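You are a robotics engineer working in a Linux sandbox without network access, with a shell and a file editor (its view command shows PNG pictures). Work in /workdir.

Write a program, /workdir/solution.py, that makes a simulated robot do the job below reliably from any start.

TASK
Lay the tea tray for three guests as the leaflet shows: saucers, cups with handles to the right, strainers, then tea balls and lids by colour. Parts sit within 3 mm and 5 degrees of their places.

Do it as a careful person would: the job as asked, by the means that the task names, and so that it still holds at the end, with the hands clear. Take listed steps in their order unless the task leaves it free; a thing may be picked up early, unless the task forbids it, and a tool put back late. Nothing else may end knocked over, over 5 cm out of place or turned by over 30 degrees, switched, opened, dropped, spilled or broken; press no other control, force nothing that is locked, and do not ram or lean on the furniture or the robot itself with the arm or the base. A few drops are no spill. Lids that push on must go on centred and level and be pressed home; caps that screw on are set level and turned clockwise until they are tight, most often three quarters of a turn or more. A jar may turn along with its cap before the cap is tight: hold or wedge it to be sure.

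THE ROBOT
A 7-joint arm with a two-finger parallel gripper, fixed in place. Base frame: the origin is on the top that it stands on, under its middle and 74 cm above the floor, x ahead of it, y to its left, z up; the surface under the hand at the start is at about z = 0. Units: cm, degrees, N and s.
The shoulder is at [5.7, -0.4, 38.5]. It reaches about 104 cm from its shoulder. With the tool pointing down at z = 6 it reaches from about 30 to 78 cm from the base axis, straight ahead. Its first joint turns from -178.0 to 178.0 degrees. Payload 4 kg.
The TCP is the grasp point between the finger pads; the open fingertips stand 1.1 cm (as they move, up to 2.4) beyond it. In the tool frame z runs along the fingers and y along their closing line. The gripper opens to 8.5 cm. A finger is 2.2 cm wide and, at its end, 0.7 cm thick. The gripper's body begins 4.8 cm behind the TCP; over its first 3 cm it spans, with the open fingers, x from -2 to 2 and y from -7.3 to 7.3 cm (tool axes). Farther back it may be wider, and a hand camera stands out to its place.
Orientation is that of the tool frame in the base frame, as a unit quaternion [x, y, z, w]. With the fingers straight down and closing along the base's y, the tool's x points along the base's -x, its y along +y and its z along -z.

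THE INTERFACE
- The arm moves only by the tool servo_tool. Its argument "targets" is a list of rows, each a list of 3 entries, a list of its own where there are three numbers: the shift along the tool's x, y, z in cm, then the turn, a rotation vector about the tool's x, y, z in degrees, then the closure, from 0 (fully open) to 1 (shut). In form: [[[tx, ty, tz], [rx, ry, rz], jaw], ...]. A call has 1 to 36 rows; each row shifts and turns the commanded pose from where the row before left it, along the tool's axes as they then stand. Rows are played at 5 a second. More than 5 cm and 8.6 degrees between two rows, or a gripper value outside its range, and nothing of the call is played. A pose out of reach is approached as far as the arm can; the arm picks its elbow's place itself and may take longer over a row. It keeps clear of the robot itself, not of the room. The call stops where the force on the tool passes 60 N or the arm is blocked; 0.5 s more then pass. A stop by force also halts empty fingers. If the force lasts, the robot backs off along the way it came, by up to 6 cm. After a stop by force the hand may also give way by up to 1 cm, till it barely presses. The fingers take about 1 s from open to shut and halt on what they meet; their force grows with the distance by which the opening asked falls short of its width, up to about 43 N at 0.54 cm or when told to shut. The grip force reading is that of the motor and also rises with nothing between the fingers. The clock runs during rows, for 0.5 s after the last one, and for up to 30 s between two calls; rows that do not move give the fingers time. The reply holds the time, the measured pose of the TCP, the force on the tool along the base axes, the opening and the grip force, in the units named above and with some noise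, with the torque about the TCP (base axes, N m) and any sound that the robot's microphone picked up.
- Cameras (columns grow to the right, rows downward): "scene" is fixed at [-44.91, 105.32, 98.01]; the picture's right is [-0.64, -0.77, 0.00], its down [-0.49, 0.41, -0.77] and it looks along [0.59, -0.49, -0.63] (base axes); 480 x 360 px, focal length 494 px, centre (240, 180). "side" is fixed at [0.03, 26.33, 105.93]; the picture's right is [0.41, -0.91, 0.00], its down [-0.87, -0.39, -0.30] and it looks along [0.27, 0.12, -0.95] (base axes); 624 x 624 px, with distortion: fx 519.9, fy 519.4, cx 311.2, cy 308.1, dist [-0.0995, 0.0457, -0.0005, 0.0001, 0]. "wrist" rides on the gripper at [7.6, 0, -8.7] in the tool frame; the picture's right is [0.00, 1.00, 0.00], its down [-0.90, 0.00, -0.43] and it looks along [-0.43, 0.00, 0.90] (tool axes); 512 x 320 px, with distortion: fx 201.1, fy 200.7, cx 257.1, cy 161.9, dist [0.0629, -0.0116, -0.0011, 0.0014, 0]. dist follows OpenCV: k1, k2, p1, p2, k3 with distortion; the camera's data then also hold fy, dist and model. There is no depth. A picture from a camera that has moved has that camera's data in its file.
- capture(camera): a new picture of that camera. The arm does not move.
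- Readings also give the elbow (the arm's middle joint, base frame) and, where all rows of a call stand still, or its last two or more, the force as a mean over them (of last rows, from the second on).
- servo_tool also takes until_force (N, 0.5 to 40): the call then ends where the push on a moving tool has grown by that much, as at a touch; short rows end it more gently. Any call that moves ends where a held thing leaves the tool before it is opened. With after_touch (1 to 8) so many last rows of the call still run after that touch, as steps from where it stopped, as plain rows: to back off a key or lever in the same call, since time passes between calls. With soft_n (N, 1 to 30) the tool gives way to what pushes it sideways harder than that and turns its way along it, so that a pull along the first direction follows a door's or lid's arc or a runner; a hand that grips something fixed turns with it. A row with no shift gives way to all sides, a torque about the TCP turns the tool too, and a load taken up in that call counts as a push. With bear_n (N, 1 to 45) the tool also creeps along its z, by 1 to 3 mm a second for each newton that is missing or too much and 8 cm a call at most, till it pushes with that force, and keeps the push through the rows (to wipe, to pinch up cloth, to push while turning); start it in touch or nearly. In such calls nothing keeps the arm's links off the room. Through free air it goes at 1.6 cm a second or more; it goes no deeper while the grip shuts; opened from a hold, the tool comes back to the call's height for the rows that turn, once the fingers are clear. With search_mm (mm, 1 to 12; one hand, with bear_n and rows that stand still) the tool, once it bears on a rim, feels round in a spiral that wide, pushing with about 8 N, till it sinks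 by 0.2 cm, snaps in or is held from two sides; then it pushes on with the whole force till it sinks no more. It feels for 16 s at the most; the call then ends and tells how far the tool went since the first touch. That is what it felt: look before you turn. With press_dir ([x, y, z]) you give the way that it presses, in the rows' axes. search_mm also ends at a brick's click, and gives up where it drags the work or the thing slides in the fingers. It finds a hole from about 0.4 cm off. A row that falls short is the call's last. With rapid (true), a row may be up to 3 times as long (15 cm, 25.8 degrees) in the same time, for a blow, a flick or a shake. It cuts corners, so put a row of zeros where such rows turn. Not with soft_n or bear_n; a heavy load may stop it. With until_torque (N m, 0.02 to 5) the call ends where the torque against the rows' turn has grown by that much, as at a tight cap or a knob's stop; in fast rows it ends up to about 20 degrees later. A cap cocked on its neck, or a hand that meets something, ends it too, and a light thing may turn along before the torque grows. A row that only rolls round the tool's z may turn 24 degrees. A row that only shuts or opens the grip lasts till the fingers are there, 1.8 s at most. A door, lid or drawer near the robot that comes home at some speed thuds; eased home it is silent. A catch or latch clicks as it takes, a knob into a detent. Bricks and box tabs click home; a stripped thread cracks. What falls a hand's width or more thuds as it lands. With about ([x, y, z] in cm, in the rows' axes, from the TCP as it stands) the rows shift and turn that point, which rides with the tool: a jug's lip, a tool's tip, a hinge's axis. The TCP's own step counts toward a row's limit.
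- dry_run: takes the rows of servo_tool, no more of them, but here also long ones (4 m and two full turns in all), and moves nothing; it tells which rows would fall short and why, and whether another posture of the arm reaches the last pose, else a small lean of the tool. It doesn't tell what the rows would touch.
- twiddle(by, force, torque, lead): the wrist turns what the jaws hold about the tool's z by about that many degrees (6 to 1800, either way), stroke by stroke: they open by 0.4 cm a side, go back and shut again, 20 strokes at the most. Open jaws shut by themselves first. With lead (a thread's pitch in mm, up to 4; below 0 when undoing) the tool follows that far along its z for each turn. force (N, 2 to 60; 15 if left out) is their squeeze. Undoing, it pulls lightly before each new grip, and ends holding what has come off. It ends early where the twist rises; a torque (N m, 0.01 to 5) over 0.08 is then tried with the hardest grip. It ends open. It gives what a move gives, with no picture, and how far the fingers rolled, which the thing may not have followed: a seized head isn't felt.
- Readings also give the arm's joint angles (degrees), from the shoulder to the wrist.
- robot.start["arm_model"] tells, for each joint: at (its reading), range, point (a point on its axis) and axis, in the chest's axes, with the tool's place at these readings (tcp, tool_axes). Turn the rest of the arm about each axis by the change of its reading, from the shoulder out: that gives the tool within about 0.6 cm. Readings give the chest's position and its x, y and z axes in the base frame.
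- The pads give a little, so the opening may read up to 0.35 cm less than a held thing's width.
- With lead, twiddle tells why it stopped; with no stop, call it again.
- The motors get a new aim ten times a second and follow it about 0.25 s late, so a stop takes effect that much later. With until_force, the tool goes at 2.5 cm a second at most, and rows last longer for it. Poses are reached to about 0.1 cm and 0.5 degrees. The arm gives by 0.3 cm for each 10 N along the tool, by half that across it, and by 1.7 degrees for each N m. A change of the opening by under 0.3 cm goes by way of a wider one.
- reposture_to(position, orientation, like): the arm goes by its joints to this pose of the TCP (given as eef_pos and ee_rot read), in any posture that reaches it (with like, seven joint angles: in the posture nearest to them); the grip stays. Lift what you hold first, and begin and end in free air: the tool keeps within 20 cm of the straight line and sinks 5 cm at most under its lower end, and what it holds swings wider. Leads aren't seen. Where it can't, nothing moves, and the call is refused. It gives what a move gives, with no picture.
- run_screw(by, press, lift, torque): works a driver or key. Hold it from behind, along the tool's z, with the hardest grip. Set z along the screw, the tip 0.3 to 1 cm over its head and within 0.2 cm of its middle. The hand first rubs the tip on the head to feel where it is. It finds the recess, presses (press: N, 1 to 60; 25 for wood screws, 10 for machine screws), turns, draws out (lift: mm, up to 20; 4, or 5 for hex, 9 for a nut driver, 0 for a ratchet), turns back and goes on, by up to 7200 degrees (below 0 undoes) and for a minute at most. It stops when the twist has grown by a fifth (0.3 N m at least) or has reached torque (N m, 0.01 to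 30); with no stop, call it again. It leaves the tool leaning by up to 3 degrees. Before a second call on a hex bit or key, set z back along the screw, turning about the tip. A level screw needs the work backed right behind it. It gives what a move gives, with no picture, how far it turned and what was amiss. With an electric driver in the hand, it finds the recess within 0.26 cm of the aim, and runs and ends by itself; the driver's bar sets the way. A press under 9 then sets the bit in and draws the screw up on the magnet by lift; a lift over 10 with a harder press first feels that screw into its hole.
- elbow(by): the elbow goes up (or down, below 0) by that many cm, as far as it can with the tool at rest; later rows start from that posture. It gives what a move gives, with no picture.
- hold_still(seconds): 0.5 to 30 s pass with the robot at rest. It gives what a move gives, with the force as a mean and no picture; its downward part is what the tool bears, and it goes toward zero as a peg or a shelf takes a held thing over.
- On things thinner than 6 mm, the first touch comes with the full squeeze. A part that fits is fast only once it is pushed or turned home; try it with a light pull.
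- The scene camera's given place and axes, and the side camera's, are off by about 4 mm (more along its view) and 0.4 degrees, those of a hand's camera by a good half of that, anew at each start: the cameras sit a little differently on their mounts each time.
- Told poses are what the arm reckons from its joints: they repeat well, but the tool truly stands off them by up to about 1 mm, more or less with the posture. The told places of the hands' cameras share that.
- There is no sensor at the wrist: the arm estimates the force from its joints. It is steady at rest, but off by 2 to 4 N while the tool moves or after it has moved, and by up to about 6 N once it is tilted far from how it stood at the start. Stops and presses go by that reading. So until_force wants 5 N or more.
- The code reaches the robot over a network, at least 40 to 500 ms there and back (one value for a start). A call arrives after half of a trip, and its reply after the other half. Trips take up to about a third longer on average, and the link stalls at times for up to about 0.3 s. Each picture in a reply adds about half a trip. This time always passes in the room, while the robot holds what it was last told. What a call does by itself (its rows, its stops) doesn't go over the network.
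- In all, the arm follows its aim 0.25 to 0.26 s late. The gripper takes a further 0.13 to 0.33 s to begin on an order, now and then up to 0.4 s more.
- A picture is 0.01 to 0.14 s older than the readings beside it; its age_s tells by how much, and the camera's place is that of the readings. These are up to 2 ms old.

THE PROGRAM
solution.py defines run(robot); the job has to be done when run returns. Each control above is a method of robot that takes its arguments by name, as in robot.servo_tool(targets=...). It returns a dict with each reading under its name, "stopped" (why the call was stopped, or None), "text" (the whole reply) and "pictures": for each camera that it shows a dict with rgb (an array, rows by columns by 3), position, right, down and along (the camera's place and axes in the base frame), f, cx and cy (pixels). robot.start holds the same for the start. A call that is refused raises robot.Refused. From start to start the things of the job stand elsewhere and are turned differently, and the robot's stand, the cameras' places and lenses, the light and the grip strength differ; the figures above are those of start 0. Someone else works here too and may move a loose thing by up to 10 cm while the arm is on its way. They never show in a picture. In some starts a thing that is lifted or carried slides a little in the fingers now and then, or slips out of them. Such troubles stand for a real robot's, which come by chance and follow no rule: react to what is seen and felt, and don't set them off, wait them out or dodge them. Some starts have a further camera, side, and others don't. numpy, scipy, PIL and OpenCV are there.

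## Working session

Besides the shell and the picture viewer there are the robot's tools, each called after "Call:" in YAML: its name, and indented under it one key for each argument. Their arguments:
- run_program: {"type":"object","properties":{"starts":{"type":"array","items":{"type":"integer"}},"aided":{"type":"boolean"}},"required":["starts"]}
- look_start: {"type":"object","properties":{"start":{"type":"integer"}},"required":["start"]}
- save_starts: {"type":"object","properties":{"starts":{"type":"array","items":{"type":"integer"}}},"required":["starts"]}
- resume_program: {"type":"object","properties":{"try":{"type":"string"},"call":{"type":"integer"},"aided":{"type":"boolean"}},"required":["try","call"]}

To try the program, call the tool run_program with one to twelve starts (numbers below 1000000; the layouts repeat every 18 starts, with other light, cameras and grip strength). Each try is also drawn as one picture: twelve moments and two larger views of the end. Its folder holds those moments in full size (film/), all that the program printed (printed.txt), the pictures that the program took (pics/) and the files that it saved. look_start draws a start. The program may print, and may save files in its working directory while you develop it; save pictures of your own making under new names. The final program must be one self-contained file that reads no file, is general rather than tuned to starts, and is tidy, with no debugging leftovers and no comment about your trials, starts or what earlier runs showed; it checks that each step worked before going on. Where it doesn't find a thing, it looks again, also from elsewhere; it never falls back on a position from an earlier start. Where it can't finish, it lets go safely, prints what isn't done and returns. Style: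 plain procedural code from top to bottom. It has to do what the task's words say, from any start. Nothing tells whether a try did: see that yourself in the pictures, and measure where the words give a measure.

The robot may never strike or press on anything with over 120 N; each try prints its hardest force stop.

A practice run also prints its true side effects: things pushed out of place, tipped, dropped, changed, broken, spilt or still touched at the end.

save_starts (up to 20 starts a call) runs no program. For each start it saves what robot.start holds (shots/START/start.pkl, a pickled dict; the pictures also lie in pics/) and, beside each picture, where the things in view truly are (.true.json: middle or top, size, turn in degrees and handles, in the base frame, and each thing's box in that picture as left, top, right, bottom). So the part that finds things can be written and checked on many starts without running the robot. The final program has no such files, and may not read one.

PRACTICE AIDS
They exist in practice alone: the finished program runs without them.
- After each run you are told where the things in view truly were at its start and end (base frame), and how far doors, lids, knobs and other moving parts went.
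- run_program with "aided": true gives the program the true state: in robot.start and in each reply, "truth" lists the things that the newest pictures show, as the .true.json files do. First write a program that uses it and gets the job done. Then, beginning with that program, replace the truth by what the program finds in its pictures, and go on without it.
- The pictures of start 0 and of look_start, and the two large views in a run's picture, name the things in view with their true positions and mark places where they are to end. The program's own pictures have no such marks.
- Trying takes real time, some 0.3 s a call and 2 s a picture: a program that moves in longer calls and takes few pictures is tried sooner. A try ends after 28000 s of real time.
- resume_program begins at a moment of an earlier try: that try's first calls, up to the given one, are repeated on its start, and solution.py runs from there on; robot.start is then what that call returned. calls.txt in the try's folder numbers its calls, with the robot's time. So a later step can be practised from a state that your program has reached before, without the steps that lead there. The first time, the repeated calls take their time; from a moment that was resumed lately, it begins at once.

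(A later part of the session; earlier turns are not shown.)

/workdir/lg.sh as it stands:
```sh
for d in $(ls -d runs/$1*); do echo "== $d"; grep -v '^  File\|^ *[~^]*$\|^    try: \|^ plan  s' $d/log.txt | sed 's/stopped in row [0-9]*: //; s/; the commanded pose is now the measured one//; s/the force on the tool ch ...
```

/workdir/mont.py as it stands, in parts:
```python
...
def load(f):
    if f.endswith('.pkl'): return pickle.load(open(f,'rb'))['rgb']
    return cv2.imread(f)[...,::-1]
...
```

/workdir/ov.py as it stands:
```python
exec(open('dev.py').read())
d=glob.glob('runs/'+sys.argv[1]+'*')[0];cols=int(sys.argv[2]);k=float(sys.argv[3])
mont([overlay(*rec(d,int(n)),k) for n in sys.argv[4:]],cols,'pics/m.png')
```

```bash
cd /workdir && cat > t62.py <<'EOF'
import pickle,glob,sys,numpy as np
for d in sys.argv[1:]:
    print(d);last={}
    for f in sorted(glob.glob(f'runs/{d}/v*.pkl')):
        p=pickle.load(open(f,'rb'));held=[(k,c) for k,c,q,h in p['parts'] if h]
        for t in p['truth'] or []:
            if 'tea cup' in t['name'] and abs(t['centre'][2]-5.9)<.15:
                s=(t['yaw'])
                if last.get(t['name'])!=s: print('  ',f[-8:-4],t['name'],t['yaw'],t['centre'],'held',held,p['tool'][:3,3].round(1));last[t['name']]=s
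EOF
python3 t62.py 049_start212 049_start115 049_start206; sh lg.sh 049_start212 | sed -n '/HOVER green cup/,$p' | grep "HOVER\|!!\|centre\|touch\|INPLACE\|seated" | cut -c1-150 | head -60
```

```text
049_start212
   v038 yellow tea cup -10.0 [40.6, -4.4, 5.8] held [('cup', 'yellow')] [39.3 -4.1  8.5]
   v041 yellow tea cup 59.0 [38.2, 41.6, 5.9] held [] [37.4 40.5 14.7]
   v043 red tea cup -90.0 [42.3, 6.2, 5.8] held [('cup', 'red')] [42.2  7.5  8.5]
   v048 green tea cup 17.0 [48.5, -10.5, 5.9] held [('cup', 'green')] [ 47.2 -10.9   8.5]
   v051 green tea cup -90.0 [37.7, 18.3, 5.9] held [] [37.6 19.6 14.6]
   v061 yellow tea cup -89.0 [37.7, 39.3, 5.9] held [] [37.6 40.5 14.6]
   v068 yellow tea cup -88.0 [37.6, 39.2, 5.9] held [] [37.6 40.5 17.9]
   v073 red tea cup -86.0 [37.8, 28.7, 5.9] held [] [39.7 27.5 17.3]
   v076 red tea cup -87.0 [37.8, 28.7, 5.9] held [('strainer', None)] [37.8 29.9 13.1]
   v079 red tea cup -86.0 [37.8, 28.8, 5.9] held [] [37.5 30.  17.9]
049_start115
   v026 yellow tea cup -90.0 [31.2, 5.2, 5.8] held [('cup', 'yellow')] [31.3  6.5  8.5]
   v031 red tea cup -90.0 [42.4, 16.2, 5.9] held [('cup', 'red')] [42.2 17.6  8.5]
   v034 red tea cup -88.0 [37.8, 38.8, 5.9] held [] [37.6 40.  14.6]
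   v039 green tea cup -89.0 [37.8, 28.5, 5.9] held [] [39.1 31.8 14.3]
049_start206
   v032 yellow tea cup -141.0 [23.4, -24.5, 6.0] held [('cup', 'yellow')] [ 24.3 -23.6   8.5]
   v035 yellow tea cup -134.0 [61.5, 8.0, 5.9] held [] [62.3  9.  14.6]
   v037 red tea cup -167.0 [42.4, -18.3, 5.9] held [('cup', 'red')] [ 43.7 -18.    8.5]
   v040 red tea cup -134.0 [54.1, 0.7, 5.9] held [] [55.   1.6 14.5]
   v042 green tea cup -80.0 [36.1, -29.4, 5.8] held [('cup', 'green')] [ 35.8 -28.1   8.5]
   v045 green tea cup -135.0 [46.7, -6.6, 5.9] held [] [47.6 -5.7 14.6]
   v063 red tea cup -133.0 [54.1, 0.8, 5.9] held [] [54.9  1.7 17.8]
HOVER green cup [ 47.2 -10.9 0.9] polar [-15. 43. 7. 56. 0. 0.] t 360.5 [ 66 41 34 110 -36 40 -65]
 INPLACE saucer [ 0.06 -0.01] tilt 0.0 
 touch -0.03 [0.3, 0.9, 2.0] [ 32. 37. 9. -98. -0. 0.]
 centre [ 0.02 -0.03 -0.05] 3 
 seated green cup v51 s0.85/1.00 d [-0.02 0. -0.01] err [-0.15 0.01 0.03] tilt 0.0/0 yaw -0.1
 INPLACE green cup [ 0.06 -0.01] tilt 0.0 yaw -0.1
 seated yellow cup v56 s0.82/1.00 d [-0.01 0.01 0. ] err [-0.11 -0.09 0.05] tilt 0.0/0 yaw -0.3
 !! OFF yellow cup [-0.02 -0.14] tilt 0.0 yaw 148.6
HOVER yellow cup [37.4 40.4 2.3] polar [52. 51. 9. 47. -0. -0.] t 423.0 [ 76 46 33 90 -30 52 -77]
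 INPLACE saucer [-0. -0.1] tilt 0.0 
 touch -0.02 [-0.1, 1.2, 1.2] [ 52. 51. 9. -102. -1. -0.]
 centre [ 0.03 0. -0.03] 2 
 seated yellow cup v61 s0.90/1.00 d [-0.04 0.11 -0.01] err [-0.12 -0.03 0.04] tilt 0.0/0 yaw 0.0
 INPLACE yellow cup [-0.1 -0.01] tilt 0.0 yaw 1.0
HOVER strainer [33.1 2.2 0.9] polar [ 5. 27. 7. -1. 0. 0.] t 470.8 [ 70 31 42 110 -27 49 -74]
 INPLACE yellow cup [-0.1 0.01] tilt 0.0 yaw 1.1
 touch 0.05 [0.2, 0.4, 0.8] [52. 51. 12. 0. 0. -0.]
 centre [-0.02 -0. 0.06] 4 
 seated strainer v68 s0.91/1.00 d [-0.09 0.02 0.05] err [-0.03 0.04 0.1 ] tilt 0.0/0
 INPLACE strainer [-0.03 -0.11] tilt 0.0 
HOVER strainer [22.3 9. 0.9] polar [ 30. 19. 7. 26. -11. 22.] t 509.6 [ 59 42 12 90 -11 49 9]
 INPLACE red cup [-0.14 0.02] tilt 0.0 yaw 2.0
 touch -0.25 [-0.1, 3.1, 1.0] [ 42. 44. 12. -94. 24. -2.]
 centre [ 0.05 0.02 -0.06] 7 
 seated strainer v73 s0.67/1.00 d [ 0.15 -0.29 -0. ] err [-0.03 -0.21 0.03] tilt 0.0/0
 !! OFF strainer [0.23 0.2 ] tilt 0.0 
 seated strainer v74 s0.44/1.00 d [-0.15 -0.12 0. ] err [-0.18 -0.33 0.03] tilt 0.0/0
 !! OFF strainer [0.23 0.2 ] tilt 0.0 
HOVER strainer [37.8 29.8 5.9] polar [43. 44. 12. 1. -0. 0.] t 554.8 [ 71 36 34 107 -28 45 -67]
 INPLACE red cup [-0.04 0.08] tilt 0.0 yaw 2.8
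 touch 0.07 [-0.7, 0.4, 1.4] [44. 44. 12. 0. 0. 0.]
 centre [-0.03 0.08 -0.02] 7 
 seated strainer v79 s0.92/1.00 d [-0.04 -0.01 0.05] err [-0.06 -0.04 0.06] tilt 0.0/0
 INPLACE strainer [-0.05 -0.03] tilt 0.0 
HOVER strainer [23.3 0.1 0.9] polar [ 0. 18. 7. -0. 0. 24.] t 594.7 [ 49 34 8 106 -8 40 8]
 INPLACE green cup [0.07 0.02] tilt 0.0 yaw 0.0
 touch 0.04 [0.2, 0.3, 0.3] [ 33. 37. 12. 99. -24. -4.]
 centre [-0.02 0.02 -0.02] 2 
 seated strainer v84 s0.78/1.00 d [-0.06 0.01 0.04] err [-0.1 0.08 0.06] tilt 0.0/0
 INPLACE strainer [-0.06 -0.07] tilt 0.0 
HOVER yellow ball [15.8 50.1 0.9] polar [79. 51. 4. 1. 0. -0.] t 640.2 [ 73 32 46 110 -30 50 -71]
 INPLACE strainer [-0.01 -0.12] tilt 0.0 
 centre [ 0.01 0.01 -0.01] 2 
 seated yellow ball v91 s0.70/1.00 d [-0.06 0.05 -0. ] err [-0.06 -0.01 0.01] tilt 0.0/1
 INPLACE yellow ball [-0.06 -0.05] tilt 0.0 
HOVER red ball [16.6 56.4 0.9] polar [79. 57. 4. 1. 0. -0.] t 673.4 [ 60 38 12 99 -11 44 2]
 INPLACE strainer [-0.04 -0.04] tilt 0.0 
 centre [-0.1 -0.01 -0.04] 7 
 seated red ball v96 s0.80/1.00 d [-0.04 -0.01 -0. ] err [-0.06 -0.1 -0.02] tilt 0.0/1
 INPLACE red ball [ 0.02 -0.14] tilt 0.0 
HOVER green ball [21. 53. 0.9] polar [74. 55. 4. 2. 0. 0.] t 711.0 [ 50 31 9 115 -8 35 10]
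 INPLACE strainer [-0.02 -0.04] tilt 0.0 
 centre [-0.04 0.02 -0.01] 7 
 seated green ball v101 s0.70/1.00 d [-0.07 0.04 0. ] err [-0.11 -0.02 -0. ] tilt 0.2/117
 INPLACE green ball [-0.06 -0.09] tilt 0.2 
HOVER yellow lid [23.7 25.7 0.9] polar [55. 31. 5. 1. 0. -0.] t 757.3 [ 66 29 36 110 -23 48 -77]
 INPLACE strainer [-0.01 -0.17] tilt 0.0 
 touch -0.02 [-0.5, 1.2, 0.8] [52. 51. 14. -0. 0. 0.]
 centre [ 0.02 -0.02 -0.03] 5 
 seated yellow lid v108 s0.86/1.00 d [-0.06 0.01 0.01] err [-0.01 0.03 0.06] tilt 0.0/0
```

```bash
cd /workdir && sh lg.sh 049_start212 | sed -n '/ASIDE yellow cup/,/HOVER red cup/p' | cut -c1-170; python3 ov.py 049_start212 3 1.2 34 35 36 37 38 41
```

```text
ASIDE yellow cup
HOVER yellow cup [ 27.7 -12.8 2.5] polar [-48. 26. 4. -74. 40. 11.] t 237.2 [ 55 27 19 110 -13 45 -88]
 refit yellow cup v32 s0.52/1.00 d [0.34 0.2 0.04] err [ 1.57 -0.6 1.58] tilt 86.4/90 yaw -173.6
 held v33 0.10 0.56 0.58 d [ 0. 0.07 -0.06] [ 0.5 -0. -0.5] err [ 1.39 -0.73 1.62] tilt 86.6/90 yaw -173.7 gap 5.92 26.3
 PUTAWAY yellow cup
 spare [39.58 -3.82 0.9 ] tilt 0 cost [0.14] [ -7. 33. 9. 55. 37. -26.]
 held v34 0.12 0.54 0.56 d [ 0.11 -0. -0.02] [ 0.3 -0. -0.3] err [-2.31 -0.07 0.02] tilt 0.2/3 yaw -149.8 gap 5.88 24.7
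 touch 0.09 [1.9, -0.1, -0.5] [ -7. 33. 9. 54. 37. -26.]
 follow v36 s0.00/0.00 [37.57 30.02] -89.99 [0. 0.]
 found [] v36
 review lost [] v36 cu0.62/2.0
 found [] v36
HOVER yellow cup [39.6 -3.8 1. ] polar [-6. 34. 7. 18. -0. 0.] t 286.1 [-27 18 -13 125 6 37 100]
 refit yellow cup v37 s0.72/1.00 d [-0.29 -0.31 -0.02] err [-2.46 -0.27 0.07] tilt 0.1/0 yaw -148.8
 held v38 0.82 0.83 0.84 d [-0. 0.06 0.07] [0. 0. 0.2] err [-2.48 -0.22 0.08] tilt 0.0/0 yaw -149.6 gap 6.0 25.2
 held v39 0.84 0.84 0.85 d [-0. -0.01 -0.01] [0. 0. 0.5] err [-0.69 -2.45 0.06] tilt 0.3/0 yaw -149.9 gap 6.0 25.1
 refit saucer v39 s0.98/0.92 d [0.01 0.02 0.09] err [-0.01 -0.06 0.09] tilt 0.0/0
 INPLACE saucer [-0.01 -0.08] tilt 0.0 
 held v40 0.87 0.87 0.87 d [-0. 0. -0.01] [-0. -0. -0.8] err [-0.62 -2.35 0.03] tilt 0.2/0 yaw -149.1 gap 6.0 25.2
 touch -0.04 [1.1, 0.8, 1.2] [52. 51. 9. 29. -0. -0.]
 centre [ 0. 0.02 -0.08] 0 touch; the commanded pose now lies on the row's line, as far along as the tool got
 seated yellow cup v41 s0.62/1.00 d [-0.07 -0. -0.02] err [-0.7 -2.42 0.02] tilt 0.0/0 yaw -148.7
 INPLACE yellow cup [-0.01 -0.07] tilt 0.0 yaw 0.3
HOVER red cup [42.3 7.6 0.9] polar [ 12. 37. 7. -66. 0. 0.] t 319.1 [51 45 -2 92 2 43 28]
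```

View /workdir/pics/m.png

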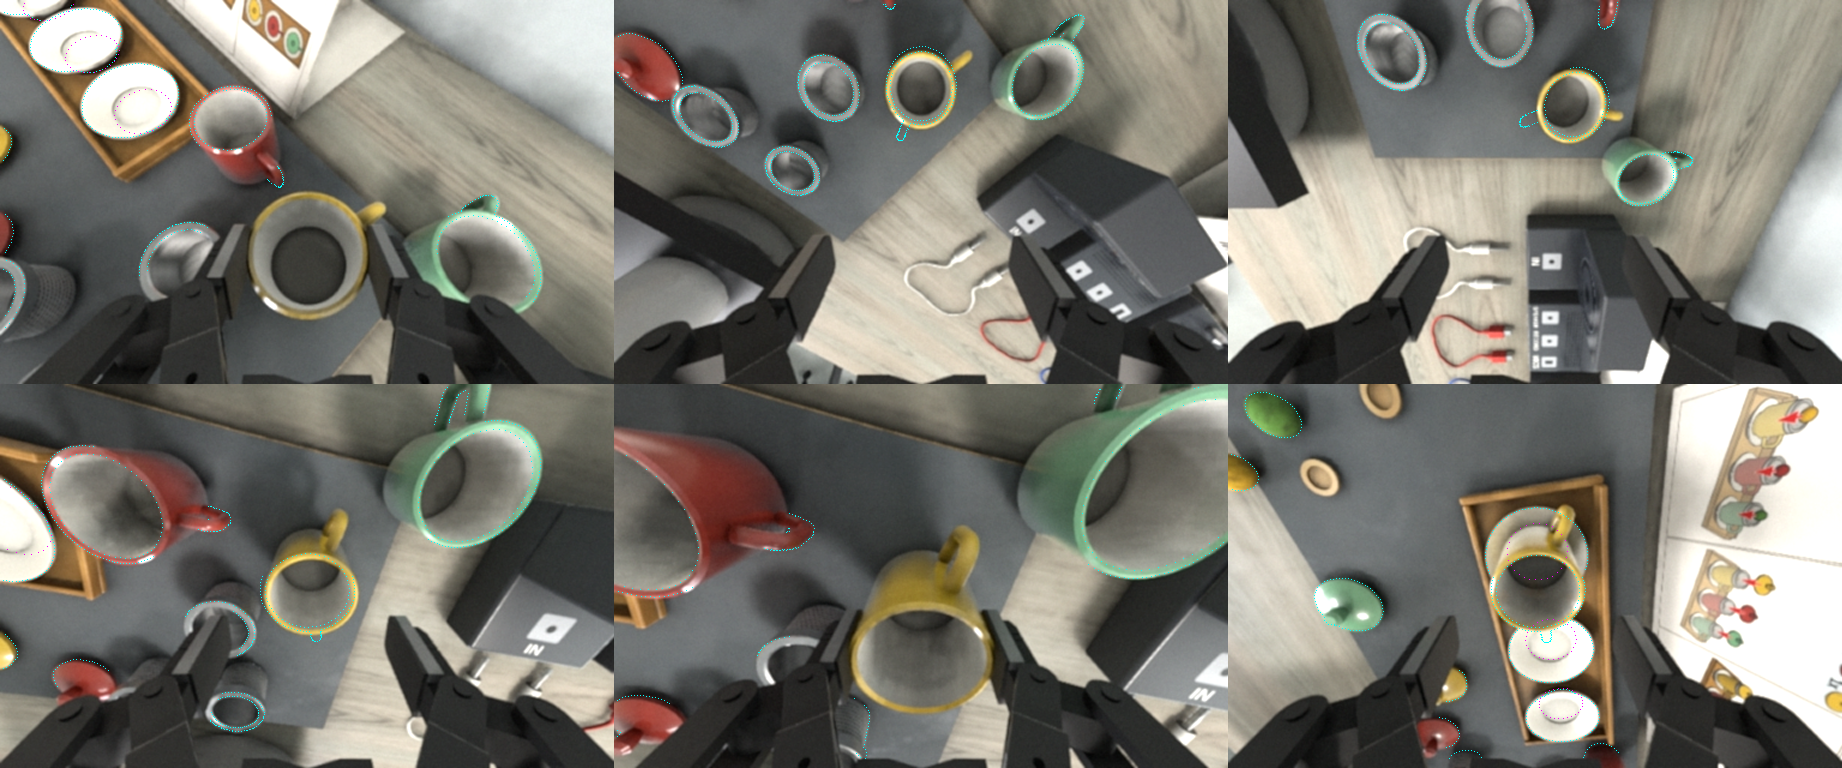

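```bash
cd /workdir && wc -l src/*.py && cat src/p1.py
```

```text
   17 src/collect.py
   75 src/devlog.py
  418 src/p1.py
  341 src/p2.py
  346 src/p3.py
  340 src/p4.py
  262 src/p5.py
   14 src/x1.py
   31 src/x2.py
 1844 total
"""Lay the tea tray for three guests: saucers, cups, strainers, tea balls and lids.

Units are cm, degrees and N. A pose is a 4 x 4 matrix in the base frame. A part's own frame
has its origin in the middle of its foot, z along its axis and, on a cup, x towards the
handle. The tray's frame has x to the right and y towards the leaflet.
"""
from collections import Counter
from contextlib import suppress
from types import SimpleNamespace

import cv2
import numpy as np
from scipy.spatial.transform import Rotation

# ---------------------------------------------------------------- the set and the robot

COLOURS = ("yellow", "red", "green")  # from left to right, as on the leaflet
RING_X = (-10.4, 0.0, 10.4)
TRAY_SIDE, TRAY_FRONT, TRAY_BACK, TRAY_WALL = 16.22, -5.55, 5.94, 0.55
TRAY_FLOOR, TRAY_RIM, TRAY_TOP = 0.6, 1.8, 2.95  # only the back wall goes to the top
TRAY_HALF = (16.25, 5.75)
MAT_TOP = 0.9

RADIUS = {"saucer": 4.4, "cup": 3.0, "strainer": 2.9, "ball": 1.3, "lid": 3.0}
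HEIGHT = {"saucer": 2.0, "cup": 7.2, "strainer": 4.5, "ball": 2.6, "lid": 3.4, "tray": TRAY_TOP}
# Each part rests on the one named, with its foot this far above that one's, and sinks in so deep.
RESTS = {"saucer": ("tray", TRAY_FLOOR, 0.45), "cup": ("saucer", 0.8, 1.2),
         "strainer": ("cup", 3.55, 3.65), "ball": ("strainer", 0.4, 4.1), "lid": ("strainer", 3.85, 0.65)}
ON_SIDE = {"cup": (90, 3.0), "strainer": (84, 2.75)}  # the tilt and the middle's height of one that lies
PLAY = 0.1  # so far off the middle of its support a part still goes in
# What the hand keeps clear of, as cylinders: radius, from height, to height.
BULK = {"saucer": [(4.4, 1.1, 2.0), (2.6, 0, 1.1)], "cup": [(3.0, 0, 7.2)],
        "strainer": [(2.9, 3.7, 4.5), (2.55, 0, 3.7)], "ball": [(1.3, 0.5, 2.1), (1.0, 0, 2.6)],
        "lid": [(3.0, 0, 1.4), (2.0, 0, 1.85), (0.8, 0, 3.4)]}
HANDLE_BOX = ((2.9, -0.45, 1.9), (5.5, 0.45, 6.4))

# Furniture of the work place as boxes, round the spot where the tray is first seen.
MAT_BOX = ((-41.3, -21.7, -1), (41.3, 10.7, MAT_TOP))
FURNITURE = [((-99, -99, -9), (150, 99, 0)),  # table
             ((-99, 31.5, 0), (150, 99, 99)),  # wall
             ((49.8, -3, 0), (150, 12, 5)), ((49.6, 4.5, 0), (61.5, 10.6, 15.4)),  # conference set
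             ((65, 11, 0), (150, 99, 32))]
SHELF = ((-99, 9, 63), (150, 99, 99))
LEAFLET_HALF, LEAFLET_HEIGHT, LEAFLET_FOOT, LEAFLET_LEAN = 21.0, 31.0, 12.0, 29
STAND = [((-13, -13.5, 0), (12.5, 21.5, 10.3)), ((1, -5, 0), (11, 5, 44))]  # base frame

SHOULDER = np.array([6.0, 0.0, 38.5])
UPPER_ARM, FOREARM = 42.1, 31.4
WRIST_BACK = 31.0  # from the TCP back to the wrist's middle joint
REACH = (25.5, 72.3)  # from the shoulder to that joint
LENS = np.array([7.57, 0.0, -8.71])  # the wrist camera in the tool frame
FULL_GAP = 8.5
BARRED = 50  # the cost of a pose that is out of reach or has no room
UP = np.array([0.0, 0.0, 1.0])


class Trouble(Exception):
    """A step did not work."""


# ---------------------------------------------------------------- geometry

def unit(v):
    return v / np.maximum(np.linalg.norm(v, axis=-1, keepdims=True), 1e-9)


def limited(v, most):
    return unit(v) * min(np.linalg.norm(v), most)


def shift(x=0.0, y=0.0, z=0.0):
    pose = np.eye(4)
    pose[:3, 3] = x, y, z
    return pose


def turn(x=0.0, y=0.0, z=0.0):
    pose = np.eye(4)
    pose[:3, :3] = cv2.Rodrigues(np.radians([float(x), float(y), float(z)]))[0]
    return pose


def inverse(pose):
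    return np.linalg.inv(pose)


def apply(pose, points):
    return np.asarray(points, float) @ pose[:3, :3].T + pose[:3, 3]


def turn_of(pose):
    return np.degrees(Rotation.from_matrix(pose[..., :3, :3]).as_rotvec())


def bearing(v):
    return np.degrees(np.arctan2(v[..., 1], v[..., 0]))


def wrap(angle):
    return (angle + 180) % 360 - 180


def tilt_of(pose):
    return np.degrees(np.arccos(np.clip(pose[2, 2], -1, 1)))


def flat_gap(a, b):
    return np.linalg.norm(np.asarray(a)[..., :2] - np.asarray(b)[..., :2], axis=-1)


def swing_to(start, end):
    """The smallest rotation that takes one direction to another."""
    axis = np.cross(start, end) + [1e-8, 0, 0]
    return turn(*unit(axis) * np.degrees(np.arctan2(np.linalg.norm(axis), start @ end)))


def between(a, b, share):
    pose = a @ turn(*turn_of(inverse(a) @ b) * share)
    pose[:3, 3] = a[:3, 3] + (b[:3, 3] - a[:3, 3]) * share
    return pose


def circle(radius, height, count=72):
    angles = np.arange(count) * 2 * np.pi / count
    return np.stack([radius * np.cos(angles), radius * np.sin(angles), np.full(count, height)], 1)


def hand_down(side, lean=0.0):
    """Fingers down, the camera at bearing `side`, the fingertips swung towards it by `lean`."""
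    return turn(z=side) @ turn(x=180) @ turn(y=lean)


def middle(kind, pose):
    return apply(pose, [0, 0, HEIGHT[kind] / 2])


# ---------------------------------------------------------------- clearance and reach

def fingertip(gap):
    """How far the fingertips stand beyond the TCP at this opening."""
    return np.sqrt(5.75 ** 2 - (gap / 2 - 0.55) ** 2) - 3.3


def finger_balls(gap, side):
    """One finger with its linkage as balls (x, y, z, radius) in the tool frame."""
    tip = fingertip(gap)
    pad = [(x, gap / 2 + y, tip - back, 0) for x in (-1.1, 0, 1.1)
           for back, thick in ((0, 0.75), (0.9, 0.8), (1.8, 1.15), (2.7, 1.6), (3.7, 2.2))
           for y in (0, thick)]
    links = [(x, (1 - k) * (gap / 2 + 2.2) + k * (5.3 + gap / 10),
              (1 - k) * (tip - 5.1) - k * (7.3 + gap / 6), 1.0)
             for x in (-1, 1) for k in np.linspace(0, 1, 4)]
    return np.array(pad + links) * [1, side, 1, 1]


def hand_balls(*gaps):
    body = [(0, 0, -10, 4.2), (0, 0, -14, 4.3), (8.2, 0, -10, 2.3)]
    body += [(-4.4, y, z, 1.7) for y in (-0.7, 0.7) for z in (-9.6, -11.5)]
    body += [(0, 0, z, 4.6) for z in (-18, -22, -26, -30, -33)]
    body += [(5.8, y, -17, 2.8) for y in (-2.5, 0, 2.5)]
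    return np.vstack([body] + [finger_balls(gap, side) for gap in gaps for side in (-1, 1)])


def part_balls(kind, pose):
    """Points on a part's surface, in the form of hand_balls."""
    points = [circle(r, h, 12) for r, *ends in BULK[kind] for h in ends]
    if kind == "cup":
        points += [circle(3.0, 3.6, 12), [(5.5, 0, h) for h in (2.2, 4.2, 6.2)]]
    return np.pad(apply(pose, np.vstack(points)), ((0, 0), (0, 1)))


def loaded_balls(job, *gaps):
    """The hand as it is now and at these openings, with what it holds."""
    balls = hand_balls(job.now["finger_gap"], *gaps)
    return np.vstack([balls, part_balls(job.held.kind, job.grip)]) if job.held else balls


def box(pose, corners):
    low, high = np.array(corners, float)
    return inverse(pose @ shift(*(low + high) / 2)), (high - low) / 2


def solids_of(parts):
    """Solids are (inverse pose, half sizes) of boxes and cylinders."""
    cylinders = [(inverse(part.pose @ shift(z=(low + high) / 2)), np.array([r, (high - low) / 2]))
                 for part in parts for r, low, high in BULK[part.kind]]
    return cylinders + [box(part.pose, HANDLE_BOX) for part in parts if part.kind == "cup"]


def tray_solids(job):
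    x, front, back, wall, rim = TRAY_SIDE, TRAY_FRONT, TRAY_BACK, TRAY_WALL, TRAY_RIM + 0.15
    boards = [((-x, front, 0), (x, back, TRAY_FLOOR)), ((-x, back - wall, 0), (x, back, TRAY_TOP)),
              ((-x, front, 0), (x, front + wall, rim))]
    boards += [((left, front, 0), (left + wall, back, rim)) for left in (-x, x - wall)]
    return [box(job.tray, corners) for corners in boards]


def resting(job, but=None):
    """The parts that rest in a known place."""
    return [part for part in job.parts
            if part.pose is not None and part is not job.held and part is not but]


def obstacles(job, but=None):
    """All that the hand could meet."""
    solids = [box(np.eye(4), corners) for corners in STAND]
    solids += [box(job.room, corners) for corners in FURNITURE + [MAT_BOX, SHELF]]
    solids += [box(job.room @ job.leaflet, ((-LEAFLET_HALF, -0.3, 0), (LEAFLET_HALF, 30, LEAFLET_HEIGHT)))]
    return solids + tray_solids(job) + solids_of(resting(job, but))


def distance(solids, points, enough=9.0):
    """How far each point is from the nearest solid, below zero inside one."""
    flat = points.reshape(-1, 3).T.astype(np.float32)
    least = np.full(flat.shape[1], enough, np.float32)
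    for frame, half in solids:
        local = np.abs(frame[:3, :3].astype(np.float32) @ flat + frame[:3, 3:].astype(np.float32))
        if len(half) == 2:
            local = np.stack([np.sqrt(local[0] ** 2 + local[1] ** 2), local[2]])
        over = local - half[:, None].astype(np.float32)
        away = np.sqrt((np.maximum(over, 0) ** 2).sum(0)) + np.minimum(over.max(0), 0)
        least = np.minimum(least, away)
    return least.reshape(points.shape[:-1])


def clearance(solids, balls, poses):
    """For each pose, the least distance of the balls from the solids."""
    poses = np.asarray(poses).reshape(-1, 4, 4)
    points = np.einsum("nij,kj->nki", poses[:, :3, :3], balls[:, :3]) + poses[:, None, :3, 3]
    return (distance(solids, points) - balls[:, 3]).min(1)


def room_for(job, balls, poses):
    """For each tool pose, the room round the hand, and between the forearm and the shelf."""
    poses = np.asarray(poses).reshape(-1, 4, 4)
    wrist = poses[:, :3, 3] - WRIST_BACK * poses[:, :3, 2] - SHOULDER
    span, out = np.linalg.norm(wrist, axis=1, keepdims=True), unit(wrist)
    along = np.minimum((UPPER_ARM ** 2 - FOREARM ** 2 + span ** 2) / (2 * span), UPPER_ARM)
    elbow = along * out + np.sqrt(UPPER_ARM ** 2 - along ** 2) * unit(UP - out[:, 2:] * out)
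    overhead = distance([box(job.room, SHELF)], SHOULDER + np.linspace(elbow, wrist, 12)).min(0) - 2.7
    return np.minimum(clearance(obstacles(job), balls, poses), overhead)


def strain(poses):
    """How awkward each tool pose is for the arm."""
    poses = np.asarray(poses).reshape(-1, 4, 4)
    wrist = poses[:, :3, 3] - WRIST_BACK * poses[:, :3, 2] - SHOULDER
    span, radius = np.linalg.norm(wrist, axis=1), np.linalg.norm(wrist[:, :2], axis=1)
    twist = np.abs(wrap(bearing(poses[:, :3, 0]) - bearing(poses[:, :3, 3] - SHOULDER)))
    inward = -np.einsum("ni,ni->n", poses[:, :2, 2], unit(wrist[:, :2]))
    out = (span > REACH[1]) | (radius < REACH[0]) | (twist > 160) | (inward > 0.8 - span / 150)
    edge = np.maximum(span - REACH[1] + 3, 0) + np.maximum(REACH[0] + 2 - radius, 0)
    return BARRED * out + 0.1 * edge + np.maximum(twist - 100, 0) / 60 + twist / 900


# ---------------------------------------------------------------- moving

def tool_pose(job):
    pose = shift(*job.now["eef_pos"])
    pose[:3, :3] = Rotation.from_quat(job.now["ee_rot"]).as_matrix()
    return pose


def closure(gap):
    return float(np.interp(gap, [0, 2.13, 4.23, 6.44, 8.12, FULL_GAP], [1, 0.75, 0.5, 0.25, 0.056, 0]))


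def paced(path, step):
    """Poses along a path, one a row, that ease in and out."""
    path = np.asarray(path)
    lengths = np.linalg.norm(np.diff(path[:, :3, 3], axis=0), axis=1)
    turns = np.linalg.norm(turn_of(inverse(path[:-1]) @ path[1:]), axis=1)
    marks = np.r_[0, np.cumsum(np.maximum(lengths / step, turns / min(8, 4 * step)) + 1e-9)]
    ramp = 3 if step > 2 else 2 if step > 0.5 else 1
    count = int(np.ceil(marks[-1])) + ramp - 1
    speeds = np.minimum(ramp, np.minimum(np.arange(count) + 1, count - np.arange(count)))
    places = np.interp(np.cumsum(speeds) / speeds.sum() * marks[-1], marks, np.arange(len(path)))
    starts = np.minimum(places.astype(int), len(path) - 2)
    return [between(path[i], path[i + 1], place - i) for i, place in zip(starts, places)]


def play(job, poses, **options):
    """Send the poses as rows. Tells why the arm stopped early, or None."""
    poses = np.array([tool_pose(job)] + list(poses))
    steps = inverse(poses[:-1]) @ poses[1:]
    rows = [[step[:3, 3].tolist(), angles.tolist(), job.jaw]
            for step, angles in zip(steps, turn_of(steps))]
    for first in range(0, len(rows), 36):
        job.now = job.robot.servo_tool(targets=rows[first:first + 36], **options)
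        if job.now["stopped"]:
            if job.held and "left the tool" in job.now["stopped"]:
                job.held.pose = job.held = None
            return job.now["stopped"]
    return None


def follow(job, legs, step=4.0):
    """Go along paths through free air and come to rest at the end."""
    poses = [pose for leg in legs for pose in paced(leg, step)]
    stopped = play(job, poses + poses[-1:] * 2)
    missed = np.linalg.norm(tool_pose(job)[:3, 3] - poses[-1][:3, 3])
    if stopped or missed > 0.8:
        raise Trouble(stopped or f"the arm fell {missed:.1f} cm short")


def move(job, goal, step=2.0):
    follow(job, [[tool_pose(job), goal]], step)


def set_gap(job, gap):
    job.jaw = closure(gap)
    play(job, [tool_pose(job)])


def polar(pose):
    """Bearing, radius and height round the first joint, with the hand's twist and lean."""
    place = pose[:3, 3] - SHOULDER * [1, 1, 0]
    local = turn(z=-bearing(place)) @ pose
    lean = swing_to(-UP, local[:3, 2])
    twist = bearing((lean.T @ local)[:3, 0])
    return np.r_[bearing(place), np.hypot(*place[:2]), place[2], twist, turn_of(lean)[:2]]


def from_polar(around, radius, height, twist, lean_x, lean_y):
    return (shift(*SHOULDER[:2]) @ turn(z=around) @ shift(radius, 0, height)
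            @ turn(lean_x, lean_y) @ hand_down(twist))


def route(job, goal, pull, detour):
    """Tool poses round the base to the goal, pulled to a middling radius or bent away from the tray."""
    start, end = polar(tool_pose(job)), polar(goal)
    if abs(start[3]) > 150 and start[3] * job.now["joint angles"][6] < 0:
        start[3] -= 360 * np.sign(start[3])
    way = np.linspace(start, end, 33)
    bow = np.minimum(1, np.sin(np.linspace(0, np.pi, 33)) * 1.5)[:, None]
    way[:, 1:2] += pull * bow * (40 - way[:, 1:2])
    way[:, 4:] *= 1 - pull * bow
    if job.held or detour:
        way[1:-1, 2] = min(start[2], end[2])
    poses = np.array([from_polar(*values) for values in way])
    poses[:, :3, 3] -= detour * bow * job.room[:3, 1]
    return poses


def lift_clear(job, balls, poses, wanted):
    """Raise a route where it has too little room, with ramps before and after."""
    low, best, lifts = np.arange(len(poses)), np.full(len(poses), -99.0), np.zeros(len(poses))
    for lift in range(23):
        room = room_for(job, balls, shift(z=lift) @ poses[low])
        better = room > best[low]
        best[low[better]], lifts[low[better]] = room[better], lift
        low = low[room < wanted]
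        if not len(low):
            break
    along = np.r_[0, np.cumsum(flat_gap(poses[1:, :3, 3], poses[:-1, :3, 3]) + 0.2)]
    ramps = 1.5 * np.maximum(np.abs(along[:, None] - along) - 2.5, 0)
    poses[:, 2, 3] = (poses[:, 2, 3] + lifts - ramps).max(1)
    return poses


def travel(job, goal, gap=None):
    """Go to the goal by the lowest way that is clear."""
    here = tool_pose(job)
    balls = loaded_balls(job) if gap is None else loaded_balls(job, gap)
    wanted = min(1.8, room_for(job, balls, [here, goal]).min() - 0.1)
    plans = []
    for pull, detour in (0, 0), (0.4, 0), (0.8, 0), (0, 5), (0, 10), (0, 16):
        if detour and not job.held and any(room > wanted - 0.5 for _, room, _ in plans):
            break
        arc = lift_clear(job, balls, route(job, goal, pull, detour), wanted)
        ends = [between(a, b, k) for a, b in ((here, arc[0]), (arc[-1], goal)) for k in (0.3, 0.6)]
        span = np.linalg.norm(arc[:, :3, 3] - WRIST_BACK * arc[:, :3, 2] - SHOULDER, axis=1)
        room = min(wanted, room_for(job, balls, [*arc, *ends]).min())
        room -= 2 * max(0, span.max() - REACH[1] - 0.5, REACH[0] - 0.7 - span.min())
        plans.append((arc[:, 2, 3].mean() + 3 * pull + detour / 8 - 10 * room, room, arc))
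    plans = [plan for plan in plans if plan[1] >= min(wanted, 0.2)]
    if not plans:
        raise Trouble("there is no clear way for the hand")
    _, _, arc = min(plans, key=lambda plan: plan[0])
    if gap is not None:
        job.jaw = closure(gap)
    legs = [[here, arc[0]], arc, [arc[-1], goal]]
    follow(job, [leg for leg in legs if leg is arc or abs(leg[0][2, 3] - leg[1][2, 3]) > 0.01],
           3.0 if job.held else 4.0)


def unwind(job):
    """If the arm is twisted, take it up and into its plain posture, with the elbow on top."""
    angles, (around, _, _, twist, *_) = np.array(job.now["joint angles"]), polar(tool_pose(job))
    elbow = apply(turn(z=-around), job.now["elbow"] - SHOULDER)
    if min(angles[1], angles[5]) > 0 and abs(elbow[1]) < 22 and np.abs(angles - job.limits).min() > 3:
        return
    around, twist = np.clip(around, -20, 85), np.clip(twist, -120, 120)
    clear = from_polar(around, 30, 31, twist, 0, 0)
    with suppress(Trouble):
        travel(job, clear)
    with suppress(job.robot.Refused):
        if tool_pose(job)[2, 3] > 24:
            job.now = job.robot.reposture_to(
                position=clear[:3, 3].tolist(), orientation=Rotation.from_matrix(clear[:3, :3]).as_quat().tolist(),
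                like=[float(around), 5, 0, 115, 0, 60, float(twist)])


def view_pose(job, point, distance, side=None):
    """A tool pose from which the wrist camera sees the point, if possible from bearing `side`."""
    aim = unit(np.array([-0.2, 0, 1]))
    ways = [(s, lean) for s in range(0, 360, 15) for lean in (0, -12, 12, -24, 24, 36)]
    poses = np.array([shift(*point) @ hand_down(*way) @ shift(*-(LENS + aim * distance))
                      for way in ways])
    sides, leans = np.array(ways).T
    if side is None:
        side = bearing(tool_pose(job)[:3, 0])
    room = room_for(job, loaded_balls(job), poses)
    cost = strain(poses) + np.abs(leans) / 40 + np.abs(wrap(sides - side)) / 60
    cost += 2 * np.maximum(3 - room, 0) + BARRED * (room < 1)
    if cost.min() >= BARRED:
        raise Trouble("the camera cannot get there")
    return poses[cost.argmin()]
```

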